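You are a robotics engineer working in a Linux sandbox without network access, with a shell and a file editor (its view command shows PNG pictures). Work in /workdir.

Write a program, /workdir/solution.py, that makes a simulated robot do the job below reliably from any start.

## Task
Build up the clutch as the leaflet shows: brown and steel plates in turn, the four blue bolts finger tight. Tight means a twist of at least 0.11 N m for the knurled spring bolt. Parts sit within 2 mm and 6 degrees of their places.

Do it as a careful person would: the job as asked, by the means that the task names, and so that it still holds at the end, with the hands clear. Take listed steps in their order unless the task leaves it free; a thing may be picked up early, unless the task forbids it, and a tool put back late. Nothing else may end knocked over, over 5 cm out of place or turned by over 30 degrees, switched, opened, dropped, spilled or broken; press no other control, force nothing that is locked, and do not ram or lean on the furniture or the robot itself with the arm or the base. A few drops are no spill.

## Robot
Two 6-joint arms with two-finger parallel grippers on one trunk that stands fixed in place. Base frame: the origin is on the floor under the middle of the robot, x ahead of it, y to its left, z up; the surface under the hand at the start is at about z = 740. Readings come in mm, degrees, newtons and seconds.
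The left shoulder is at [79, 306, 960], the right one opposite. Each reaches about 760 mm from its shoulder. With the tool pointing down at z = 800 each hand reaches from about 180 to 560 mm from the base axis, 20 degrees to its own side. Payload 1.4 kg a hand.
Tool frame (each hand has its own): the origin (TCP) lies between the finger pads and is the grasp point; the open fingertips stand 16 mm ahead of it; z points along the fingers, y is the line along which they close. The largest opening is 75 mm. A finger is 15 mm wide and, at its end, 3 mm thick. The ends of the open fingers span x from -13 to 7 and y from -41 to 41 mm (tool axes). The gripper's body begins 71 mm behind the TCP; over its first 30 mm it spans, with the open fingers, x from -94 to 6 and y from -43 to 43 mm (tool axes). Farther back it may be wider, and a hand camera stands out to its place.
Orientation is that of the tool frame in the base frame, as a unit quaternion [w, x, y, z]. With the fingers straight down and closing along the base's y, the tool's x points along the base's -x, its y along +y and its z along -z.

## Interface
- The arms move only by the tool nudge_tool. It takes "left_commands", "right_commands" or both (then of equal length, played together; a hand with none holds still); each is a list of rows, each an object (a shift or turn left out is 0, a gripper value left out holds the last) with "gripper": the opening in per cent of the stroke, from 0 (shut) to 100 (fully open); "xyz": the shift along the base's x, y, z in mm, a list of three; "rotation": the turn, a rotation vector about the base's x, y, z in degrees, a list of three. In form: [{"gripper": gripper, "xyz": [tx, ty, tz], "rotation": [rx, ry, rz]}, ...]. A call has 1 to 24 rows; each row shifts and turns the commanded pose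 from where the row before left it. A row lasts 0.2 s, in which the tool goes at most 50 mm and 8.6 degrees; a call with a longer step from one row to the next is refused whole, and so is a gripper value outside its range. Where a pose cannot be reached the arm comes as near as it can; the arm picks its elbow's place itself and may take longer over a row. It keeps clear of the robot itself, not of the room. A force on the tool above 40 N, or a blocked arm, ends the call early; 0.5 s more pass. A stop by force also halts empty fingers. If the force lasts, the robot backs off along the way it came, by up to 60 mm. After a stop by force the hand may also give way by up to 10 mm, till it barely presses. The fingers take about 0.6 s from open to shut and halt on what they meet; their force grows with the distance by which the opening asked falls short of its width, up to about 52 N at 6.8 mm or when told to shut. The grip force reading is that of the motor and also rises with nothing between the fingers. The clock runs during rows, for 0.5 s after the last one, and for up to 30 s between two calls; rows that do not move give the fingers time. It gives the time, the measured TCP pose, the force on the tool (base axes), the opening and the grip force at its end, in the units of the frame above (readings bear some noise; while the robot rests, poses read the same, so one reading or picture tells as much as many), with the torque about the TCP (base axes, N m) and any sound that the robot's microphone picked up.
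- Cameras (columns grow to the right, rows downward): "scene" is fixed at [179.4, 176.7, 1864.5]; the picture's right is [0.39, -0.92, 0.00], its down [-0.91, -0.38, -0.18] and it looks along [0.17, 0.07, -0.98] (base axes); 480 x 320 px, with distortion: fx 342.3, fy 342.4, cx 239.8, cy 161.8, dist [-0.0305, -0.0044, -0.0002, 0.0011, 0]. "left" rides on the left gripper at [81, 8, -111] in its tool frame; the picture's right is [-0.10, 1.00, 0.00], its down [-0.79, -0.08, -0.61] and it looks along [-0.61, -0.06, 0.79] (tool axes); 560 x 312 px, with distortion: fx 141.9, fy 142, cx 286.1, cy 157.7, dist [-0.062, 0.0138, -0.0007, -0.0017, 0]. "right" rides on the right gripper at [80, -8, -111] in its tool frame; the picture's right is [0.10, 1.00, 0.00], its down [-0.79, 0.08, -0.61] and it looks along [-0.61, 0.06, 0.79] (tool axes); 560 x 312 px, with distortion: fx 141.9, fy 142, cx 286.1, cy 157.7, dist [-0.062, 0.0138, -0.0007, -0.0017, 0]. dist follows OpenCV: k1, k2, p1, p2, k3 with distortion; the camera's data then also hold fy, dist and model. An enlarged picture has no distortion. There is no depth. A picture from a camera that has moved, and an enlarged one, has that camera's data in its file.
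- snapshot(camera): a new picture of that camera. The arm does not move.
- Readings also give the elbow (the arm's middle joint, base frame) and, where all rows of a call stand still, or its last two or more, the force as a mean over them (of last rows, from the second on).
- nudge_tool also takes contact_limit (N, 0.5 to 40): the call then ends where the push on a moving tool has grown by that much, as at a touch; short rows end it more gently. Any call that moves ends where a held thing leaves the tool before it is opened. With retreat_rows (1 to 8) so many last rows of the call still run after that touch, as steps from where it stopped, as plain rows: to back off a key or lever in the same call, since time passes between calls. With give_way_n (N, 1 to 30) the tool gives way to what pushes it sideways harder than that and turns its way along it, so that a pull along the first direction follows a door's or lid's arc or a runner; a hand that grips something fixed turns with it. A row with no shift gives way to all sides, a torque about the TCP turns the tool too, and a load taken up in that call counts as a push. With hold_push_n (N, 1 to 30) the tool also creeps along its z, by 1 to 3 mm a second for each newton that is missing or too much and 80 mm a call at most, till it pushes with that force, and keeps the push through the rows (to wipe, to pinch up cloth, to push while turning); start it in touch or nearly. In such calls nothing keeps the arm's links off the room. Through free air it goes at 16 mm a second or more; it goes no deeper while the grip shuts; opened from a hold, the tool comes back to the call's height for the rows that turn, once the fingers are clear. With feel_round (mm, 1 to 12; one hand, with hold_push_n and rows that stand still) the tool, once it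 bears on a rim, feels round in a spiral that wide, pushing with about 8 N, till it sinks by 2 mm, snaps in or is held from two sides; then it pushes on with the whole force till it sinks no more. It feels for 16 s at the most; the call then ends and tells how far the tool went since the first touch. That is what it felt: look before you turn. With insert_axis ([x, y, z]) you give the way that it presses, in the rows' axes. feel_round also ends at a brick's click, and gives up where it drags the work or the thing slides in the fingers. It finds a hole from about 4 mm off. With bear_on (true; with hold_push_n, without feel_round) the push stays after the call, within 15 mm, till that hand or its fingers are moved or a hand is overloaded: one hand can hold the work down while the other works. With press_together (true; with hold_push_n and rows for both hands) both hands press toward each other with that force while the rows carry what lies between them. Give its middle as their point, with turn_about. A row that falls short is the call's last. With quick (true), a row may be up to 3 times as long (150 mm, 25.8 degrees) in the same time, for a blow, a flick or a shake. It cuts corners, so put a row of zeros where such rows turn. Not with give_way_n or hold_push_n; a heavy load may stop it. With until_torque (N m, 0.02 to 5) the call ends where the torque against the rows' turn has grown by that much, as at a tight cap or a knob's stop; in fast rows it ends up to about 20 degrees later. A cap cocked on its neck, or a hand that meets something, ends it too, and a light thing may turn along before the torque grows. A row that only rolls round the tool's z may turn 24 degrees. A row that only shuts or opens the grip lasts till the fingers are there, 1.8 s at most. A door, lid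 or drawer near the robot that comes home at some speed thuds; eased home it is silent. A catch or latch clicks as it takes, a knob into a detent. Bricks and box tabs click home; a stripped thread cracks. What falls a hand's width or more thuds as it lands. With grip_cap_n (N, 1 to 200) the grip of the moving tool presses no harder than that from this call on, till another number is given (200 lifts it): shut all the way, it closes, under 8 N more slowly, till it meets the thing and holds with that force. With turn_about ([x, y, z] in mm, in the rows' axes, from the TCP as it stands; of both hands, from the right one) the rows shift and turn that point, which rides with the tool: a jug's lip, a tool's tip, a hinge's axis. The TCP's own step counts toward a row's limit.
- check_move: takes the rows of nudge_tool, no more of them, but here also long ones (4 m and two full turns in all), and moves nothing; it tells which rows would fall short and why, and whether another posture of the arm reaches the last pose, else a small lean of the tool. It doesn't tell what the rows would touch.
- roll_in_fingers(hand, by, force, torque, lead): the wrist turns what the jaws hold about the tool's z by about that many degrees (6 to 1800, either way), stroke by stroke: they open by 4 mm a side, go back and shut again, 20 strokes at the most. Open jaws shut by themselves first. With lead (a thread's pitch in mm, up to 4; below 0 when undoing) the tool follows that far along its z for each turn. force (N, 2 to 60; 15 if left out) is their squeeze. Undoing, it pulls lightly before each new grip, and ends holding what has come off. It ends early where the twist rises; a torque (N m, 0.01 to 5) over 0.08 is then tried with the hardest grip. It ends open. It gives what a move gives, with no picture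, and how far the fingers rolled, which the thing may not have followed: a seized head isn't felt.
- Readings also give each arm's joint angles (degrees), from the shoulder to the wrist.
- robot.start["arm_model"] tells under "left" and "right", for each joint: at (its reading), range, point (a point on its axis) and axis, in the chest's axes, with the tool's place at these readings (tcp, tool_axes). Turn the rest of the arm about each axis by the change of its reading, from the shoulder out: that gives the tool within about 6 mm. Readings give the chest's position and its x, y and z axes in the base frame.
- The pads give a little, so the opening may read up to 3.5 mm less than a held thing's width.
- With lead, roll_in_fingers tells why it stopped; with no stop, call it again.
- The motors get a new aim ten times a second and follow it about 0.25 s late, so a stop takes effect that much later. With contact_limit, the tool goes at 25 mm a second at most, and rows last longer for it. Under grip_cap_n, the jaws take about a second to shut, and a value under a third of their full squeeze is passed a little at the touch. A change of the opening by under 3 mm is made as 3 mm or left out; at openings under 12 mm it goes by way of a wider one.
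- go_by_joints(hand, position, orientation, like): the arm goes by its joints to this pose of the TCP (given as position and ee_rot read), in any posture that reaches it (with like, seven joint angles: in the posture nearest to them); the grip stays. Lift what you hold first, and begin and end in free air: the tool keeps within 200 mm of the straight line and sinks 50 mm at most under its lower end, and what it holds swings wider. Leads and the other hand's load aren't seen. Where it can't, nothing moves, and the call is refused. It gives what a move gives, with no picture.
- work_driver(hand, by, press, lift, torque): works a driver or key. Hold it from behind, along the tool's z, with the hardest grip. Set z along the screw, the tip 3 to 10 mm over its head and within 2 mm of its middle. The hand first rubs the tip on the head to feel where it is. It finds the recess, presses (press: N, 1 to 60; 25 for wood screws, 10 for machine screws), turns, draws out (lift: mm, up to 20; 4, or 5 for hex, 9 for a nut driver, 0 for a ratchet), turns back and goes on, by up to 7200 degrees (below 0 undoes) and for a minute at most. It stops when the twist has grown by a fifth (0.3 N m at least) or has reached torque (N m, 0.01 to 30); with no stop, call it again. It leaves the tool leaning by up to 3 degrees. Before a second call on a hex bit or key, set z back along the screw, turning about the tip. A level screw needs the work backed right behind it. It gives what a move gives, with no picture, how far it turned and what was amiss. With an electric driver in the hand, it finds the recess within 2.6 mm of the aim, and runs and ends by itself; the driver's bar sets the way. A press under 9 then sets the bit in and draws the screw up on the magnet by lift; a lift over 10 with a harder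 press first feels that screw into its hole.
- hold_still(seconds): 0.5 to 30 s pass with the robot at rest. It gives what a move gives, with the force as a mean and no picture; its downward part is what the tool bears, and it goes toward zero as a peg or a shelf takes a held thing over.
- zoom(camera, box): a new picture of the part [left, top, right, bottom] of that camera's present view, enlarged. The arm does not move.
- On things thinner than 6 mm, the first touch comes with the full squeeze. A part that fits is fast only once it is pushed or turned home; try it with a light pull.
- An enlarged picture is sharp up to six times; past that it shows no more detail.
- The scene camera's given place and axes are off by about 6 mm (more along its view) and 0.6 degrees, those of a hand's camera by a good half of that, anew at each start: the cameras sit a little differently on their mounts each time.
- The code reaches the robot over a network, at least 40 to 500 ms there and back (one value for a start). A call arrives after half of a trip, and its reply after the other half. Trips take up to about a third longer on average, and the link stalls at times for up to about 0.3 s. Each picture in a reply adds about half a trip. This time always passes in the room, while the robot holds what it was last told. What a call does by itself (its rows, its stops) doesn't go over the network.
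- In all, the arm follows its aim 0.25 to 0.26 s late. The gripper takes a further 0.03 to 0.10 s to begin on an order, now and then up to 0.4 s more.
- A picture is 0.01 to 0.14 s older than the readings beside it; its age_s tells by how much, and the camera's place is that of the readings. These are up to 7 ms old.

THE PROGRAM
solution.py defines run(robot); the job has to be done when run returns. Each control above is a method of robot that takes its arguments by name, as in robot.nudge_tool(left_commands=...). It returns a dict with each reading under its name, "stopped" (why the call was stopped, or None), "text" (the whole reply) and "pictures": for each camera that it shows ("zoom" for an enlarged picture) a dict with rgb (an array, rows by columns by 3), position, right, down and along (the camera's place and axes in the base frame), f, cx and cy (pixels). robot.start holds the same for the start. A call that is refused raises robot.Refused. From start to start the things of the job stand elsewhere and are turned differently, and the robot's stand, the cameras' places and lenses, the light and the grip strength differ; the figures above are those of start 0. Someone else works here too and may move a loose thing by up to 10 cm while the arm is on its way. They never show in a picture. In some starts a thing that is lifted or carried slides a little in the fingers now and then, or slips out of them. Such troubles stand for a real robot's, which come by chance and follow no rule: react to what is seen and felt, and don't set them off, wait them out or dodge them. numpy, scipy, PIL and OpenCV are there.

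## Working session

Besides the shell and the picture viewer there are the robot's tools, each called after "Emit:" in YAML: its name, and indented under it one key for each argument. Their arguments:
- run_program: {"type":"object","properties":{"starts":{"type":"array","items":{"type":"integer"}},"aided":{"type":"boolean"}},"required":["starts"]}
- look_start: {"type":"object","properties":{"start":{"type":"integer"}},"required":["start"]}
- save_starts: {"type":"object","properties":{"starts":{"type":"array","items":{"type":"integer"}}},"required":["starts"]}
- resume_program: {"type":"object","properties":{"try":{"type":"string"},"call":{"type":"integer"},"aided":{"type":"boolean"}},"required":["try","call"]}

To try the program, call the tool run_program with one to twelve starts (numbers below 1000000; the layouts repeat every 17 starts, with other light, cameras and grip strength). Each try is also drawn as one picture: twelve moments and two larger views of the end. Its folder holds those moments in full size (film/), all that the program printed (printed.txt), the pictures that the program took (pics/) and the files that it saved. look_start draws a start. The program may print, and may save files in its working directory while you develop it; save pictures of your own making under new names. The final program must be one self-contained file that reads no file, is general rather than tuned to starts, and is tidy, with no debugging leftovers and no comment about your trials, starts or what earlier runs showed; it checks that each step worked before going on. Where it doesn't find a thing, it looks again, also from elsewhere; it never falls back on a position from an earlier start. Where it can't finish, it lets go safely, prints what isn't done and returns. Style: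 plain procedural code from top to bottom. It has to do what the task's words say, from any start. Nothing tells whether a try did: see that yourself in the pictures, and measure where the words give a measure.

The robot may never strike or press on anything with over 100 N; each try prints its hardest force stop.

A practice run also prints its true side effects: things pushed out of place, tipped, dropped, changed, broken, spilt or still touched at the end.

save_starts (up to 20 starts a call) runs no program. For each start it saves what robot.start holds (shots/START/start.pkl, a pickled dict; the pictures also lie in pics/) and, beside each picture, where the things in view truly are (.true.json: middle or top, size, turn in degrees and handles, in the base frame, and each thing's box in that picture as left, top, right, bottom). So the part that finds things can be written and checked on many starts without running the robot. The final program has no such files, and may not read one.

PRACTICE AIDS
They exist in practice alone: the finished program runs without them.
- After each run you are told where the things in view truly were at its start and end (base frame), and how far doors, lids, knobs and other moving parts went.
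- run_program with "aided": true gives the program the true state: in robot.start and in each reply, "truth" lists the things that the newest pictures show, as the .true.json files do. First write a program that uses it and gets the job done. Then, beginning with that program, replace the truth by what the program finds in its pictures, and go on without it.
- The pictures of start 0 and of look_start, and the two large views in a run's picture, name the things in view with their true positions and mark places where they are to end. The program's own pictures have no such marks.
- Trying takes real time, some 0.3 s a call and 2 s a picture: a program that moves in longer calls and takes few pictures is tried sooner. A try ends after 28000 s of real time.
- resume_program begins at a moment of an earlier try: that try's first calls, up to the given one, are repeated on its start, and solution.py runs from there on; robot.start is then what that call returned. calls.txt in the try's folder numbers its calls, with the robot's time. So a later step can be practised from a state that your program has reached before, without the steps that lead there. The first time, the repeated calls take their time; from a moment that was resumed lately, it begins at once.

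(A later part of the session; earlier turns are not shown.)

```bash
cd /workdir; ls; cat explore_lib.py; ls src tools runs; wc -l src/* tools/*
```

```text
explore_lib.py
pics
runs
shots
solution.py
src
start0
tools
import numpy as np, cv2, time, pickle
from scipy.spatial.transform import Rotation as Ro
def q2R(q): return Ro.from_quat([q[1],q[2],q[3],q[0]]).as_matrix()
def down(yaw,pitch=0,roll=0):
    return Ro.from_euler('z',yaw,degrees=True).as_matrix()@Ro.from_euler('y',pitch,degrees=True).as_matrix()@Ro.from_euler('x',roll,degrees=True).as_matrix()@np.diag([-1.,1,-1])
class X:
    def __init__(s,robot):
        s.r=robot; s.last=robot.start; s.log=[]
        s.cmd={h:(np.array(robot.start[h+'_position']),q2R(robot.start[h+'_ee_rot'])) for h in('left','right')}
    def pose(s,h): return np.array(s.last[h+'_position']),q2R(s.last[h+'_ee_rot'])
    def go(s,h,p,R=None,g=None,step=40,rel=False,**kw):
        p0,R0=s.pose(h)
        if R is None: R=R0
        d=np.array(p,float)-p0; rv=Ro.from_matrix(R@R0.T).as_rotvec(degrees=True)
        n=int(max(1,np.ceil(np.linalg.norm(d)/step),np.ceil(np.linalg.norm(rv)/8)))
        rows=[dict(xyz=list(d/n),rotation=list(rv/n)) for i in range(n)]
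        if g is not None: rows[0]['gripper']=g
        t=time.time()
        s.last=s.r.nudge_tool(**{h+'_commands':rows},**kw)
        p1,R1=s.pose(h)
        print('go',h,np.round(p,1),'err',np.round(p1-p,1),np.round(Ro.from_matrix(R1@R.T).as_rotvec(degrees=True),1),s.last['stopped'],list(s.last['pictures']),'F',s.last[h+'_wrist_force'],'t',s.last['t'],'real %.1f'%(time.time()-t))
        return s.last
    def zoomat(s,h,name,P,half):
        c=dict(s.r.start['pictures'][h]); p0=np.array(s.r.start[h+'_position']); R0=q2R(s.r.start[h+'_ee_rot']); p1,R1=s.pose(h); D=R1@R0.T
        c['position']=p1+D@(c['position']-p0)
        for k in('right','down','along'): c[k]=D@c[k]
        v=np.array(P,float)-c['position']; z=v@c['along']
        x=np.array([[v@c['right']/z,v@c['down']/z,1.]])
        K=np.array([[c['f'],0,c['cx']],[0,c['fy'],c['cy']],[0,0,1]])
        u=cv2.projectPoints(x,np.zeros(3),np.zeros(3),K,np.array(c['dist']))[0].ravel()
        w=max(47,half/z*c['f']); hh=max(26,half/z*c['f']*0.8)
        box=[int(max(0,u[0]-w)),int(max(0,u[1]-hh)),int(min(560,u[0]+w)),int(min(312,u[1]+hh))]
        return s.zoom(h,name,box)
    def zoom(s,h,name,box):
        t=time.time()
        r=s.r.zoom(camera=h,box=box); p=r['pictures']['zoom']
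        cv2.imwrite(name+'.png',p['rgb'][:,:,::-1])
        s.log.append((name,h,box,p,{k:v for k,v in s.last.items() if k!='pictures'}))
        pass
        return p
    def save(s): pickle.dump(s.log,open('log.pkl','wb'))
def Rx(a): return Ro.from_euler('x',a,degrees=True).as_matrix()
def Ry(a): return Ro.from_euler('y',a,degrees=True).as_matrix()
def Rz(a): return Ro.from_euler('z',a,degrees=True).as_matrix()
def fk(h,q):
    s=1 if h=='left' else -1
    R=Rz(-s*q[0]); p=np.array([60,s*300,960.4])+R@[20,0,0]
    R=R@Ry(q[1]); p=p+R@[0,0,264]
    R=R@Ry(q[2]); p=p+R@[-60,0,245]
    R=R@Ry(q[3]); p=p+R@[0,0,74.2]
    R=R@Rx(-s*(q[4]-90))@Rz(-s*q[5]); p=p+R@[44.1,0,166.5]
    return p,R
def ik(h,p,R):
    s=1 if h=='left' else -1
    W=p-R@[44.1,0,166.5]-[60,s*300,960.4]
    az=np.degrees(np.arctan2(W[1],W[0]))
    T,a,b=Ro.from_matrix(Rz(-az)@R).as_euler('YXZ',degrees=True); T%=360
    J=Rz(-az)@W-Ry(T)@[0,0,74.2]-[20,0,0]
    d=np.hypot(J[0],J[2]); l2=np.hypot(245,60)
    c=(d*d-264**2-l2**2)/(2*264*l2)
    if abs(c)>1: return None
    e=np.arccos(c); q1=np.degrees(np.arctan2(J[0],J[2])-np.arctan2(l2*np.sin(e),264+l2*np.cos(e)))
    q2=np.degrees(e+np.arctan2(60,245))
    return np.array([-s*az,q1,q2,T-q1-q2,90-s*a,-s*b])
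def okq(q): return q is not None and 28<q[2]<170 and abs(q[3])<85 and abs(q[5])<113 and -85<q[1]<115 and 8<q[4]<172
def mv(x,h,p,R,g=None,step=40,tail=1,**kw):
    p0,R0=x.cmd[h]; p=np.array(p,float)
    d=p-p0; rv=Ro.from_matrix(R@R0.T).as_rotvec(degrees=True)
    n=int(max(1,np.ceil(np.linalg.norm(d)/step),np.ceil(np.linalg.norm(rv)/8)))
    rows=[dict(xyz=list(d/n),rotation=list(rv/n)) for i in range(n)]+[dict(xyz=[0,0,0])]*tail
    if g is not None: rows[0]['gripper']=g
    for i in range(0,len(rows),24): x.last=x.r.nudge_tool(**{h+'_commands':rows[i:i+24]},**kw)
    x.cmd[h]=(p,R)
    if x.last['stopped']: print('STOP',x.last['stopped']); x.cmd[h]=x.pose(h)
    return x.pose(h)
def view(P,d,el,az,off=22):
    th=max(-10,90-el+off-37.6); R=down(az,-th)
    c=np.array(P)+d*np.array([-np.cos(np.radians(el))*np.cos(np.radians(az)),-np.cos(np.radians(el))*np.sin(np.radians(az)),np.sin(np.radians(el))])
    return c-R@[80.5,0,-111],R
runs:
002_start1
003_start7
004_start6
005_start6
006_start6
007_start6
008_start0
009_start2

src:
a_geom.py
b_edges.py
c_arm.py
d_shapes.py

tools:
dev.py
mont.py
   59 src/a_geom.py
  212 src/b_edges.py
   41 src/c_arm.py
   28 src/d_shapes.py
   59 tools/dev.py
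   14 tools/mont.py
  413 total
```

```bash
cd /workdir; cat src/a_geom.py src/b_edges.py src/c_arm.py src/d_shapes.py
```

```text
import numpy as np
import cv2
from scipy.spatial.transform import Rotation


# ---------------------------------------------------------------- geometry

def rot(axis, degrees):
    """Rotation matrix about the x, y or z axis (0, 1, 2)."""
    c, s = np.cos(np.radians(degrees)), np.sin(np.radians(degrees))
    i, j = (axis + 1) % 3, (axis + 2) % 3
    R = np.eye(3)
    R[i, i], R[i, j], R[j, i], R[j, j] = c, -s, s, c
    return R


def frame(position=(0, 0, 0), R=None):
    T = np.eye(4)
    T[:3, 3] = position
    if R is not None:
        T[:3, :3] = R
    return T


def inv(T):
    return frame(-T[:3, :3].T @ T[:3, 3], T[:3, :3].T)


def apply(T, points):
    return np.asarray(points, float) @ T[:3, :3].T + T[:3, 3]


def exp6(v):
    """Frame of a shift (mm) and a rotation vector (degrees)."""
    return frame(v[:3], cv2.Rodrigues(np.radians(np.asarray(v[3:], float)))[0])


def log6(T):
    return np.r_[T[:3, 3], Rotation.from_matrix(T[:3, :3]).as_rotvec(degrees=True)]


def flat(x, y, z, yaw=0.0):
    return frame((x, y, z), rot(2, yaw))


def yaw_of(T):
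    return np.degrees(np.arctan2(T[1, 0] - T[0, 1], T[0, 0] + T[1, 1]))


def tilt_of(T):
    return np.degrees(np.arccos(np.clip(T[2, 2], -1, 1)))


def wrap(angle, period=360.0):
    return (angle + period / 2) % period - period / 2


def polar(radius, degrees, z=0.0):
    return np.array([radius * np.cos(np.radians(degrees)), radius * np.sin(np.radians(degrees)), z])


# ---------------------------------------------------------------- fitting shapes to pictures
# An edge sample is a row: point (3), tangent (3), colour weights (3).  The weighted colour is
# higher on the tangent's left as seen from outside; weights of zero accept any contrast.

LIGHT = np.array([1.0, 1.0, 1.0]) / 3
RED = np.array([1.0, -0.6, -0.4])
BLUE = np.array([-0.7, -0.3, 1.0])
NOT_GREEN = np.array([0.6, -1.0, 0.4])
BROWN = np.array([1.0, -1.4, 0.3])
PALE = np.array([0.0, 0.0, 1.0])
ANY = np.zeros(3)


def arc(radius, z, colour, centre=(0, 0), start=0.0, end=360.0, step=1.5):
    """Samples of a level arc; the colour is higher inside it."""
    count = max(2, int(np.radians(end - start) * radius / step))
    a = np.radians(start + (np.arange(count) + 0.5) / count * (end - start))
    c, s, zero = np.cos(a), np.sin(a), np.zeros(count)
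    return np.c_[centre[0] + radius * c, centre[1] + radius * s, zero + z, -s, c, zero, np.tile(colour, (count, 1))]


def line(a, b, colour, step=1.5):
    a, b = np.asarray(a, float), np.asarray(b, float)
    length = np.linalg.norm(b - a)
    count = max(1, int(round(length / step)))
    along = (np.arange(count)[:, None] + 0.5) / count
    return np.c_[a + along * (b - a), np.tile((b - a) / length, (count, 1)), np.tile(colour, (count, 1))]


def repeated(edges, count, first=0.0):
    """The samples, repeated evenly round the z axis."""
    turns = [rot(2, first + 360.0 * i / count).T for i in range(count)]
    return np.vstack([np.c_[edges[:, :3] @ R, edges[:, 3:6] @ R, edges[:, 6:]] for R in turns])


def bearing_of(eye, centre=(0, 0)):
    return np.degrees(np.arctan2(eye[1] - centre[1], eye[0] - centre[0]))


def flanks(radius, low, high, colour, eye, centre=(0, 0), step=1.0):
    """The two outline edges of an upright cylinder seen from the eye; the colour is higher inside."""
    middle = np.array([centre[0], centre[1], 0.0])
    half = np.degrees(np.arccos(min(1.0, radius / max(1e-6, np.hypot(*(eye[:2] - middle[:2]))))))
    a = bearing_of(eye, centre)
    return np.vstack([line(middle + polar(radius, a + half, low), middle + polar(radius, a + half, high), colour, step),
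                      line(middle + polar(radius, a - half, high), middle + polar(radius, a - half, low), colour, step)])


def near_arc(radius, z, colour, eye, centre=(0, 0), half=70.0, step=1.0):
    a = bearing_of(eye, centre)
    return arc(radius, z, colour, centre, a - half, a + half, step)


def far_arc(radius, z, colour, eye, centre=(0, 0), half=90.0, step=1.0):
    a = bearing_of(eye, centre) + 180
    return arc(radius, z, colour, centre, a - half, a + half, step)


def behind_tube(points, eye, outer, low, high, inner=0.0, centre=(0, 0)):
    """Which points are hidden from the eye by an upright tube or cylinder."""
    ray = eye - points
    start = points[:, :2] - centre
    rise = np.where(np.abs(ray[:, 2]) < 1e-6, 1e-6, ray[:, 2])
    t0, t1 = (low - points[:, 2]) / rise, (high - points[:, 2]) / rise
    first = np.maximum(np.minimum(t0, t1), 1.2 / np.linalg.norm(ray, axis=1))
    last = np.minimum(np.maximum(t0, t1), 1.0)
    nearest = np.clip(-(start * ray[:, :2]).sum(1) / np.maximum((ray[:, :2] ** 2).sum(1), 1e-9), first, last)
    least, at_first, at_last = [np.linalg.norm(start + t[:, None] * ray[:, :2], axis=1) for t in (nearest, first, last)]
    return (first < last) & (least < outer) & (np.maximum(at_first, at_last) > inner)


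def make_view(picture):
    image = cv2.GaussianBlur(np.asarray(picture["rgb"], np.float32), (0, 0), 0.7)
    return {"image": image, "f": float(picture["f"]), "centre": np.array([picture["cx"], picture["cy"]], float)}


def project(view, points):
    return points[..., :2] / np.maximum(points[..., 2:], 1.0) * view["f"] + view["centre"]


def sample(image, pixels):
    shape = pixels.shape[:-1]
    grid = pixels.reshape(shape[0], -1, 2).astype(np.float32)
    return cv2.remap(image, grid, None, cv2.INTER_LINEAR, borderMode=cv2.BORDER_REPLICATE).reshape(*shape, -1)


def in_picture(view, pixels, margin=3):
    height, width = view["image"].shape[:2]
    return (pixels > margin).all(-1) & (pixels[..., 0] < width - 1 - margin) & (pixels[..., 1] < height - 1 - margin)


def edges_in_view(view, T, edges):
    """Pixels and normals of the samples that fall into the picture, with their indices."""
    points = apply(T, edges[:, :3])
    pixels = project(view, points)
    tangent = project(view, points + 0.1 * edges[:, 3:6] @ T[:3, :3].T) - pixels
    length = np.linalg.norm(tangent, axis=1)
    keep = np.flatnonzero(in_picture(view, pixels) & (points[:, 2] > 20) & (length * points[:, 2] > 0.02 * view["f"]))
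    tangent = tangent[keep] / length[keep, None]
    return keep, pixels[keep], np.c_[tangent[:, 1], -tangent[:, 0]]


def match_edges(view, pixels, normals, colours, reach):
    """For each sample, the offset along its normal to the best edge within reach, and that edge's strength."""
    steps = np.arange(-np.ceil(reach) - 2, np.ceil(reach) + 3)
    along = np.c_[-normals[:, 1], normals[:, 0]]
    where = pixels[:, None] + steps[None, :, None] * normals[:, None]
    profile = sum(sample(view["image"], where + k * along[:, None]) for k in (-1.2, 0.0, 1.2)) / 3
    slope = (profile[:, 2:] - profile[:, :-2]) / 2
    signed = np.abs(colours).sum(1) > 0
    response = np.where(signed[:, None], (slope * colours[:, None]).sum(2), np.linalg.norm(slope, axis=2) / 1.7)
    before, at, after = response[:, :-2], response[:, 1:-1], response[:, 2:]
    strength = at / (profile[:, 2:-2].mean(2) + 25)
    peak = (at >= before) & (at > after) & (strength > 0.008)
    rating = np.where(peak, np.sqrt(np.maximum(strength, 0)) * np.exp(-0.5 * (steps[2:-2] / (0.75 * reach)) ** 2), 0)
    rows, best = np.arange(len(pixels)), rating.argmax(1)
    b, m, a = before[rows, best], at[rows, best], after[rows, best]
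    offset = steps[2:-2][best] + np.clip(0.5 * (b - a) / np.minimum(b - 2 * m + a, -1e-6), -0.5, 0.5)
    return offset, np.where(rating[rows, best] > 0, strength[rows, best], 0.0)


def edge_equations(views, T, edges, reach):
    """Rows of pixel offsets against a small move of the shape in its own frame, for all pictures."""
    rows, offsets, strengths = [np.zeros((0, 6))], [np.zeros(0)], [np.zeros(0)]
    for view in views:
        keep, pixels, normals = edges_in_view(view, T, edges)
        if len(keep) == 0:
            continue
        offset, strength = match_edges(view, pixels, normals, edges[keep, 6:], reach)
        points = apply(T, edges[keep, :3])
        pull = np.c_[normals, -(normals * points[:, :2]).sum(1) / points[:, 2]] * view["f"] / points[:, 2:]
        pull = pull @ T[:3, :3]
        rows.append(np.c_[pull, np.radians(np.cross(edges[keep, :3], pull))])
        offsets.append(offset)
        strengths.append(strength)
    return np.vstack(rows), np.concatenate(offsets), np.concatenate(strengths)


def fit_shape(views, shape, T, spread, reaches=(6, 4, 3, 2, 2), expected=None, hidden=None):
    """Refines the pose T (shape in camera) on the pictures' edges.

    shape(eye) gives the edge samples; hidden(points in camera) tells which are covered by something else.
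    The pose is drawn toward `expected`, with `spread` as its standard deviations (or its information matrix).
    Returns the pose, the share of samples that met an edge, their number, and the information matrix."""
    expected = T if expected is None else expected
    prior = np.diag(1.0 / np.asarray(spread, float) ** 2) if np.ndim(spread) == 1 else spread
    share, count, information = 0.0, 0, np.zeros((6, 6))
    for reach in reaches:
        edges = shape(inv(T)[:3, 3])
        if hidden is not None:
            edges = edges[~hidden(apply(T, edges[:, :3]))]
        rows, offset, strength = edge_equations(views, T, edges, reach)
        if len(rows) < 12:
            return T, 0.0, 0, np.zeros((6, 6))
        trust = np.minimum(strength / 0.03, 1.0)
        drift = log6(inv(expected) @ T)
        move = np.zeros(6)
        for width in (1.2 * reach, 0.8 * reach, max(1.2, 0.5 * reach)):
            weight = trust * np.maximum(0, 1 - ((offset - rows @ move) / width) ** 2) ** 2
            weight /= max(1.0, 0.5 * reach) ** 2
            information = rows.T @ (rows * weight[:, None])
            move = np.linalg.solve(information + prior, rows.T @ (weight * offset) - prior @ drift)
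        T = T @ exp6(move)
        met = (strength > 0) & (np.abs(offset - rows @ move) < 1.0)
        share, count = float(met.mean()), int(met.sum())
    return T, share, count, information


def edge_maps(view, colour, blur):
    """Softened and evened gradients of one colour weighting, kept with the view."""
    key = (tuple(colour), blur)
    if key not in view:
        weights = colour if colour.any() else LIGHT
        plain = cv2.GaussianBlur(view["image"] @ weights.astype(np.float32), (0, 0), blur)
        level = cv2.GaussianBlur(view["image"].mean(2), (0, 0), 2 * blur) + 25
        gx, gy = [cv2.Sobel(plain, cv2.CV_32F, *d, scale=blur / 8) / level for d in ((1, 0), (0, 1))]
        size = np.hypot(gx, gy) + 0.03
        view[key] = (gx / size, gy / size)
    return view[key]


def shifted_poses(view, shape, T, radius, count=3, blur=1.5, hidden=None):
    """Slides the shape's outline over the picture by up to `radius` pixels; gives the best (rating, pose) pairs."""
    edges = shape(inv(T)[:3, 3])
    if hidden is not None:
        edges = edges[~hidden(apply(T, edges[:, :3]))]
    keep, pixels, normals = edges_in_view(view, T, edges)
    if len(keep) < 12:
        return []
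    pick = np.linspace(0, len(keep) - 1, min(len(keep), 220)).astype(int)
    step = max(1, int(round(blur)))
    radius = int(radius) // step * step
    rating = np.zeros((2 * radius // step + 1,) * 2, np.float32)
    padded = {}
    for (u, v), (nx, ny), colour in zip(np.round(pixels[pick]).astype(int), normals[pick], edges[keep[pick], 6:]):
        if tuple(colour) not in padded:
            padded[tuple(colour)] = [np.pad(g, radius) for g in edge_maps(view, colour, blur)]
        gx, gy = [g[v:v + 2 * radius + 1:step, u:u + 2 * radius + 1:step] for g in padded[tuple(colour)]]
        response = gx * nx + gy * ny
        rating += response * np.abs(response) if colour.any() else 0.6 * response ** 2
    peaks = np.argwhere(rating >= cv2.dilate(rating, np.ones((5, 5), np.uint8)))
    peaks = peaks[np.argsort(-rating[tuple(peaks.T)])[:count]]
    middle = apply(T, edges[keep, :3].mean(0))
    poses = []
    for row, column in peaks:
        pixel = project(view, middle) + np.array([column, row]) * step - radius
        ray = np.r_[(pixel - view["centre"]) / view["f"], 1.0]
        poses.append((float(rating[row, column]) / len(pick),
                      frame(ray / np.linalg.norm(ray) * np.linalg.norm(middle) - middle) @ T))
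    return poses


# ---------------------------------------------------------------- the arm's kinematics

SIDE = {"left": 1.0, "right": -1.0}
TCP = np.array([44.1, 0.0, 166.5])
FOREARM = np.hypot(245.0, 60.0)


def shoulder(hand):
    return np.array([60.0, 300.0 * SIDE[hand], 960.4])


def forward(hand, q):
    s = SIDE[hand]
    R = rot(2, -s * q[0])
    p = shoulder(hand) + R @ [20.0, 0, 0]
    for angle, link in zip(q[1:4], ([0, 0, 264.0], [-60.0, 0, 245.0], [0, 0, 74.2])):
        R = R @ rot(1, angle)
        p = p + R @ link
    R = R @ rot(0, -s * (q[4] - 90)) @ rot(2, -s * q[5])
    return frame(p + R @ TCP, R)


def inverse(hand, T):
    """Joint angles for a tool pose, or None beyond the arm's length."""
    s = SIDE[hand]
    wrist = T[:3, 3] - T[:3, :3] @ TCP - shoulder(hand)
    heading = np.degrees(np.arctan2(wrist[1], wrist[0]))
    R = rot(2, -heading) @ T[:3, :3]
    pitch = np.degrees(np.arctan2(R[0, 2], R[2, 2])) % 360
    swing = np.degrees(np.arcsin(np.clip(-R[1, 2], -1, 1)))
    roll = np.degrees(np.arctan2(R[1, 0], R[1, 1]))
    x, _, z = rot(2, -heading) @ wrist - rot(1, pitch) @ [0, 0, 74.2] - [20.0, 0, 0]
    cosine = (x * x + z * z - 264.0 ** 2 - FOREARM ** 2) / (2 * 264.0 * FOREARM)
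    if abs(cosine) > 1:
        return None
    bend = np.arccos(cosine)
    upper = np.degrees(np.arctan2(x, z) - np.arctan2(FOREARM * np.sin(bend), 264.0 + FOREARM * np.cos(bend)))
    elbow = np.degrees(bend + np.arctan2(60.0, 245.0))
    return np.array([-s * heading, upper, elbow, pitch - upper - elbow, 90 - s * swing, -s * roll])


# ---------------------------------------------------------------- the parts' shapes (mm)

TABLE = 740.0
POSTS = [polar(27.0, a)[:2] for a in (45, 135, 225, 315)]
POST_TOP, HUB_TOP, RIM_TOP, NUT_TOP = 66.0, 50.1, 54.0, 36.0

BASKET_RIM = repeated(np.vstack([arc(63.2, RIM_TOP, -LIGHT, start=10.5, end=34.5),
                                 arc(65.53, RIM_TOP, LIGHT, start=10.5, end=34.5),
                                 line(polar(63.4, 9.3, RIM_TOP), polar(65.3, 9.3, RIM_TOP), LIGHT, 0.6)[:0]]), 8)
BASKET_HUB = np.vstack([arc(40.0, HUB_TOP, -LIGHT), repeated(arc(43.65, HUB_TOP, LIGHT, start=11, end=19), 12)])
BASKET_NUT = np.vstack([arc(4.45, NUT_TOP, -LIGHT, step=0.8),
                        repeated(line([10.83, -4.5, NUT_TOP], [10.83, 4.5, NUT_TOP], ANY), 6, 30)])


def post_top(eye, centre, low=54.0):
    return np.vstack([far_arc(3.02, 65.52, -LIGHT, eye, centre, step=0.8), near_arc(3.17, POST_TOP, -LIGHT, eye, centre, 40, 0.8),
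                      far_arc(4.8, POST_TOP, LIGHT, eye, centre, 40, 0.8), near_arc(5.03, 65.6, LIGHT, eye, centre, 90),
                      flanks(5.03, low, 65.0, ANY, eye, centre)])


def basket_shape(eye):
    edges = np.vstack([BASKET_RIM, BASKET_HUB, BASKET_NUT])
    covered = behind_tube(edges[:, :3], eye, 43.5, 20, HUB_TOP, 39.5) & (edges[:, 2] < 49)
    for centre in POSTS:
        covered |= behind_tube(edges[:, :3], eye, 5.5, 20, POST_TOP, centre=centre)
    return np.vstack([edges[~covered]] + [post_top(eye, centre) for centre in POSTS])
```

```bash
cd /workdir; cat tools/dev.py tools/mont.py; echo ------; cat /tmp/t4.py; echo -----; cat /tmp/t5.py
```

```text
import sys,pickle,numpy as np,cv2,glob,os
from scipy.spatial.transform import Rotation
def load_src(*names):
    g={}
    for n in names: exec(compile(open('/workdir/src/'+n+'.py').read(),n,'exec'),g)
    return g
def cam_of(p):
    T=np.eye(4); R=np.array([p['right'],p['down'],p['along']]).T
    T[:3,:3]=Rotation.from_matrix(R).as_matrix(); T[:3,3]=p['position']; return T
def rectify(p,T_obj_in_cam,z,half,res=0.2,c=(0,0)):
    a=np.arange(-half,half,res); X,Y=np.meshgrid(a+c[0],-a+c[1])
    P=np.stack([X,Y,X*0+z],-1)@T_obj_in_cam[:3,:3].T+T_obj_in_cam[:3,3]
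    u=(P[...,0]/P[...,2]*p['f']+p['cx']).astype('f4'); v=(P[...,1]/P[...,2]*p['f']+p['cy']).astype('f4')
    return cv2.remap(np.ascontiguousarray(p['rgb'][:,:,::-1]),u,v,cv2.INTER_CUBIC)
def grid(ims,cols,out):
    h=max(i.shape[0] for i in ims); w=max(i.shape[1] for i in ims); o=[]
    for i in ims:
        c=np.zeros((h,w,3),np.uint8); c[:i.shape[0],:i.shape[1]]=i; o.append(c)
    while len(o)%cols: o.append(o[0]*0)
    cv2.imwrite(out,np.vstack([np.hstack(o[i:i+cols]) for i in range(0,len(o),cols)]))
def overlay(G,p,T,edges,sc=2,reach=2,crop=None):
    v=G['make_view'](p); im=cv2.resize(np.ascontiguousarray(p['rgb'][:,:,::-1]),None,fx=sc,fy=sc,interpolation=cv2.INTER_CUBIC)
    keep,px,n=G['edges_in_view'](v,T,edges)
    if len(keep):
        off,st=G['match_edges'](v,px,n,edges[keep,6:],reach)
        for u,o,s in zip(px,off,st):
            c=(0,255,0) if s>0 and abs(o)<1 else (0,0,255)
            cv2.circle(im,tuple(np.round(((u+.5)*sc-.5)*8).astype(int)),8,c,-1,cv2.LINE_AA,3)
    return im
def calibrate(G,items,shape,D,free,reaches=(5,4,3,2,2,2),spread=(30,30,30,10,10,10),fixed_pose=None):
    """items: list of [views,T]; joint fit of dims and poses"""
    inv,apply,exp6=G['inv'],G['apply'],G['exp6']
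    for reach in reaches:
        n=len(free); H=np.zeros((n+6*len(items),)*2); b=np.zeros(len(H)); rs=[]
        for i,it in enumerate(items):
            views,T=it[0],it[1]; eye=inv(T)[:3,3]; E=shape(eye,D)
            dE=[]
            for k in free:
                for h in(1e-4,-1e-4,1e-6):
                    E2=shape(eye,{**D,k:D[k]+h})
                    if E2.shape==E.shape: dE.append((E2[:,:3]-E[:,:3])/h); break
                else: dE.append(E[:,:3]*0)
            for v in views:
                keep,px,nn=G['edges_in_view'](v,T,E)
                if len(keep)<3: continue
                rows,off,st=G['edge_equations']([v],T,E,reach)
                J=np.c_[np.array([(rows[:,:3]*d[keep]).sum(1) for d in dE]).reshape(n,len(keep)).T,rows]
                w=np.minimum(st/0.03,1)*np.maximum(0,1-(off/(max(1.3,reach*0.9)))**2)**2
                idx=list(range(n))+list(range(n+6*i,n+6*i+6))
                H[np.ix_(idx,idx)]+=J.T@(J*w[:,None]); b[idx]+=J.T@(w*off); rs+=list(np.where(st>0,off,9))
        H+=np.diag(np.r_[np.ones(n)*0.3,np.tile(1/np.array(spread,float)**2,len(items))])
        x=np.linalg.solve(H,b)
        for k,d in zip(free,x): D[k]+=d
        for i,it in enumerate(items): it[1]=it[1]@exp6(x[n+6*i:n+6*i+6])
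    rs=np.array(rs); sd=np.sqrt(np.diag(np.linalg.inv(H)))[:n]*0.5
    print('inl %.2f rms %.2f'%((abs(rs)<1).mean(),rs[abs(rs)<1.5].std()),' '.join('%s=%.2f(%.2f)'%(k,D[k],s) for k,s in zip(free,sd)))
def tool(d,h):
    q=d[h+'_ee_rot']; T=np.eye(4); T[:3,3]=d[h+'_position']; T[:3,:3]=Rotation.from_quat([q[1],q[2],q[3],q[0]]).as_matrix(); return T
np.set_printoptions(linewidth=200,suppress=True)
import sys,cv2,numpy as np
# usage: mont.py out cols scale files...
out,cols,sc=sys.argv[1],int(sys.argv[2]),float(sys.argv[3])
fs=sys.argv[4:]
ims=[cv2.imread(f) for f in fs]
h=max(i.shape[0] for i in ims); w=max(i.shape[1] for i in ims)
o=[]
for f,i in zip(fs,ims):
    c=np.zeros((h,w,3),np.uint8); c[:i.shape[0],:i.shape[1]]=i
    c=cv2.resize(c,None,fx=sc,fy=sc,interpolation=cv2.INTER_CUBIC if sc>1 else cv2.INTER_AREA)
    cv2.putText(c,f.split('/')[-1][:-4],(3,14),0,0.45,(0,255,255),1)
    o.append(c)
while len(o)%cols: o.append(o[0]*0)
cv2.imwrite(out,np.vstack([np.hstack(o[i:i+cols]) for i in range(0,len(o),cols)]))
------
import sys; sys.path.insert(0,'/workdir/tools')
from dev import *
G=load_src('a_geom','b_edges'); globals().update(G)
L={e[0]:e for e in pickle.load(open('runs/008_start0/log.pkl','rb'))}
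def init(n,shape,W,yaws=(0,),spread=(15,15,15,4,4,4),rad=60):
    v=make_view(L[n][3]); T0=inv(cam_of(L[n][3]))@W; c=[]
    for y in yaws:
        for sc in(0.93,1,1.07):
            T=T0@flat(0,0,0,y); T[:3,3]*=sc
            c+=shifted_poses(v,shape,T,rad,2,2.0)
    c.sort(key=lambda a:-a[0]); best=None
    for s,T in c[:4]:
        f=fit_shape([v],shape,T,spread,(12,9,6,5,4,3,2,2))
        if best is None or f[1]>best[1]: best=f
    return [[v],best[0],n,best[1]]
if __name__=='__main__':
    st=lambda eye:np.vstack([arc(59,0,LIGHT),arc(46,0,-LIGHT)])
    br=lambda eye:np.vstack([arc(60,0,-LIGHT),arc(47,0,LIGHT)])
    rd=lambda eye:np.vstack([far_arc(58,0,RED,eye,half=120),arc(58,0,LIGHT)])
    ims=[]
    for n,sh,W in[('S_21',st,flat(323,47,753)),('Y_11',br,flat(314,521,754)),('R_25',rd,flat(477,-107,763))]:
        it=init(n,sh,W); print(it[3]); im=rectify(L[n][3],it[1],0,70,0.25)
        for r in (45,50,55,60,65): cv2.ellipse(im,(280,280),(r*4,r*4),0,80,110,(0,255,0),1)
        ims.append(im)
    grid(ims,3,'/tmp/a.png')
-----
exec(open('/tmp/t4.py').read().split("if __name__")[0])
for e in pickle.load(open('runs/006_start6/log.pkl','rb')): L[e[0]]=e
DS=dict(ri=45.7,rt=43,tw=3)
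def steel(eye,D=DS):
    return np.vstack([arc(59,0,LIGHT,step=2),repeated(np.vstack([arc(D['ri'],0,-LIGHT,start=6,end=24),line([D['rt'],2.4,0],[D['rt'],-2.4,0],LIGHT),
      line([43.4,-D['tw'],0],[45.2,-D['tw'],0],LIGHT,.6),line([45.2,D['tw'],0],[43.4,D['tw'],0],LIGHT,.6)]),12)])
DB=dict(ri=46.5,ro=58.5,gw=.6,rt=65,tw=6,tz=0)
def brown(eye,D=DB):
    pad=np.vstack([arc(D['ro'],0,BROWN,start=2,end=13,step=2.5),arc(D['ri'],0,-BROWN,start=2,end=13,step=2.5),line([48,D['gw'],0],[57,D['gw'],0],BROWN,3),line([57,-D['gw'],0],[48,-D['gw'],0],BROWN,3)])
    z=D['tz'];tab=np.vstack([line([D['rt'],-5,z],[D['rt'],5,z],PALE),line([60,-D['tw'],z],[64.3,-D['tw'],z],PALE,1),line([64.3,D['tw'],z],[60,D['tw'],z],PALE,1)])
    return np.vstack([repeated(pad,24),repeated(tab,8)])
DR=dict(pcd=27,hr=9.5,bz=15,bo=12,bi=7,bf=12,lz=-7)
def red(eye,D=DR):
    E=np.vstack([far_arc(58,0,RED,eye,half=95,step=2),near_arc(58,0,LIGHT,eye,half=70,step=2),repeated(arc(D['hr'],0,-LIGHT,(D['pcd'],0)),4,45)])
    E=E[~behind_tube(E[:,:3],eye,13,0,15)]
    return np.vstack([E,arc(D['bi'],D['bz'],-LIGHT,step=1),near_arc(D['bo'],D['bz'],LIGHT,eye),far_arc(D['bo'],D['bz'],ANY,eye),flanks(D['bf'],1,13,ANY,eye)])
ims=[]
S=[init(n,steel,flat(*p,753)) for n,p in[('S_20',(323,47)),('S_21',(323,47)),('S_22',(477,47)),('S_23',(323,-107)),('S_24',(323,-107)),('s1',(373,-3))]]
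print([round(i[3],2) for i in S]); calibrate(G,S,steel,DS,list(DS),(3,2,2,2))
Y=[init(n,brown,flat(*p,754,22),yaws=(-4,0,4)) for n,p in[('Y_10',(314,521)),('Y_11',(314,521)),('Y_12',(468,520)),('Y_13',(315,675)),('y1',(361,440))]]
print([round(i[3],2) for i in Y]); calibrate(G,Y,brown,DB,['ri','ro','gw','tw','tz'],(3,2,2,2))
R=[init(n,red,flat(*p,763)) for n,p in[('R_25',(477,-107)),('R_26',(477,-107)),('R_27',(477,-107)),('p1',(527,-157))]]
print([round(i[3],2) for i in R]); calibrate(G,R,red,DR,['pcd','hr','bz','bo','bi','bf'],(6,5,4,3,2,2,2))
grid([overlay(G,L[it[2]][3],it[1],sh(inv(it[1])[:3,3]),1.4) for it,sh in [(S[1],steel),(Y[0],brown),(R[0],red),(R[2],red)]],2,'/tmp/a.png')
pickle.dump({it[2]:it[1] for it in S+Y+R},open('/tmp/poses.pkl','wb'))
exec("def basket"+open('/tmp/t2.py').read().split("def basket")[1].split("items=[]")[0].replace("near_arc(80,D['sz']","near_arc(D['sr'],D['sz']"))
D,its=pickle.load(open('/tmp/bk2.pkl','rb')); k=27/26.26
for n in D:
    if n in('pcd','pr','pro','pri','ph','hi','fi','fo','nr','br','ho'): D[n]*=k
    if n in('pz1','phz','hz','fz','nz'): D[n]=66+(D[n]-66)*k
items=[]
for n,T in its:
    T=T@frame((0,0,66)); T[:3,3]*=k; items.append([[make_view(L[n][3])],T@frame((0,0,-66)),n])
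for n in ['B_02','B_02a','B_04','B_04a','B_07','B_07a','B_09']: items.append(init(n,lambda e:basket(e,D),flat(499,291,740,-2),rad=90))
for n in ['b1','b2','b2c','b3']: items.append(init(n,lambda e:basket(e,D),flat(536,234,740,7),rad=90))
print([round(i[3],2) for i in items[10:]])
calibrate(G,items,basket,D,['pro','pri','ph','phz','pr','pz1','hz','hi','fi','fo','fz','nz','nr','br','ho','sz','sr'],(4,3,3,2,2,2))
P=pickle.load(open('/tmp/poses.pkl','rb')); P.update({it[2]:it[1] for it in items}); pickle.dump(P,open('/tmp/poses.pkl','wb'))
```

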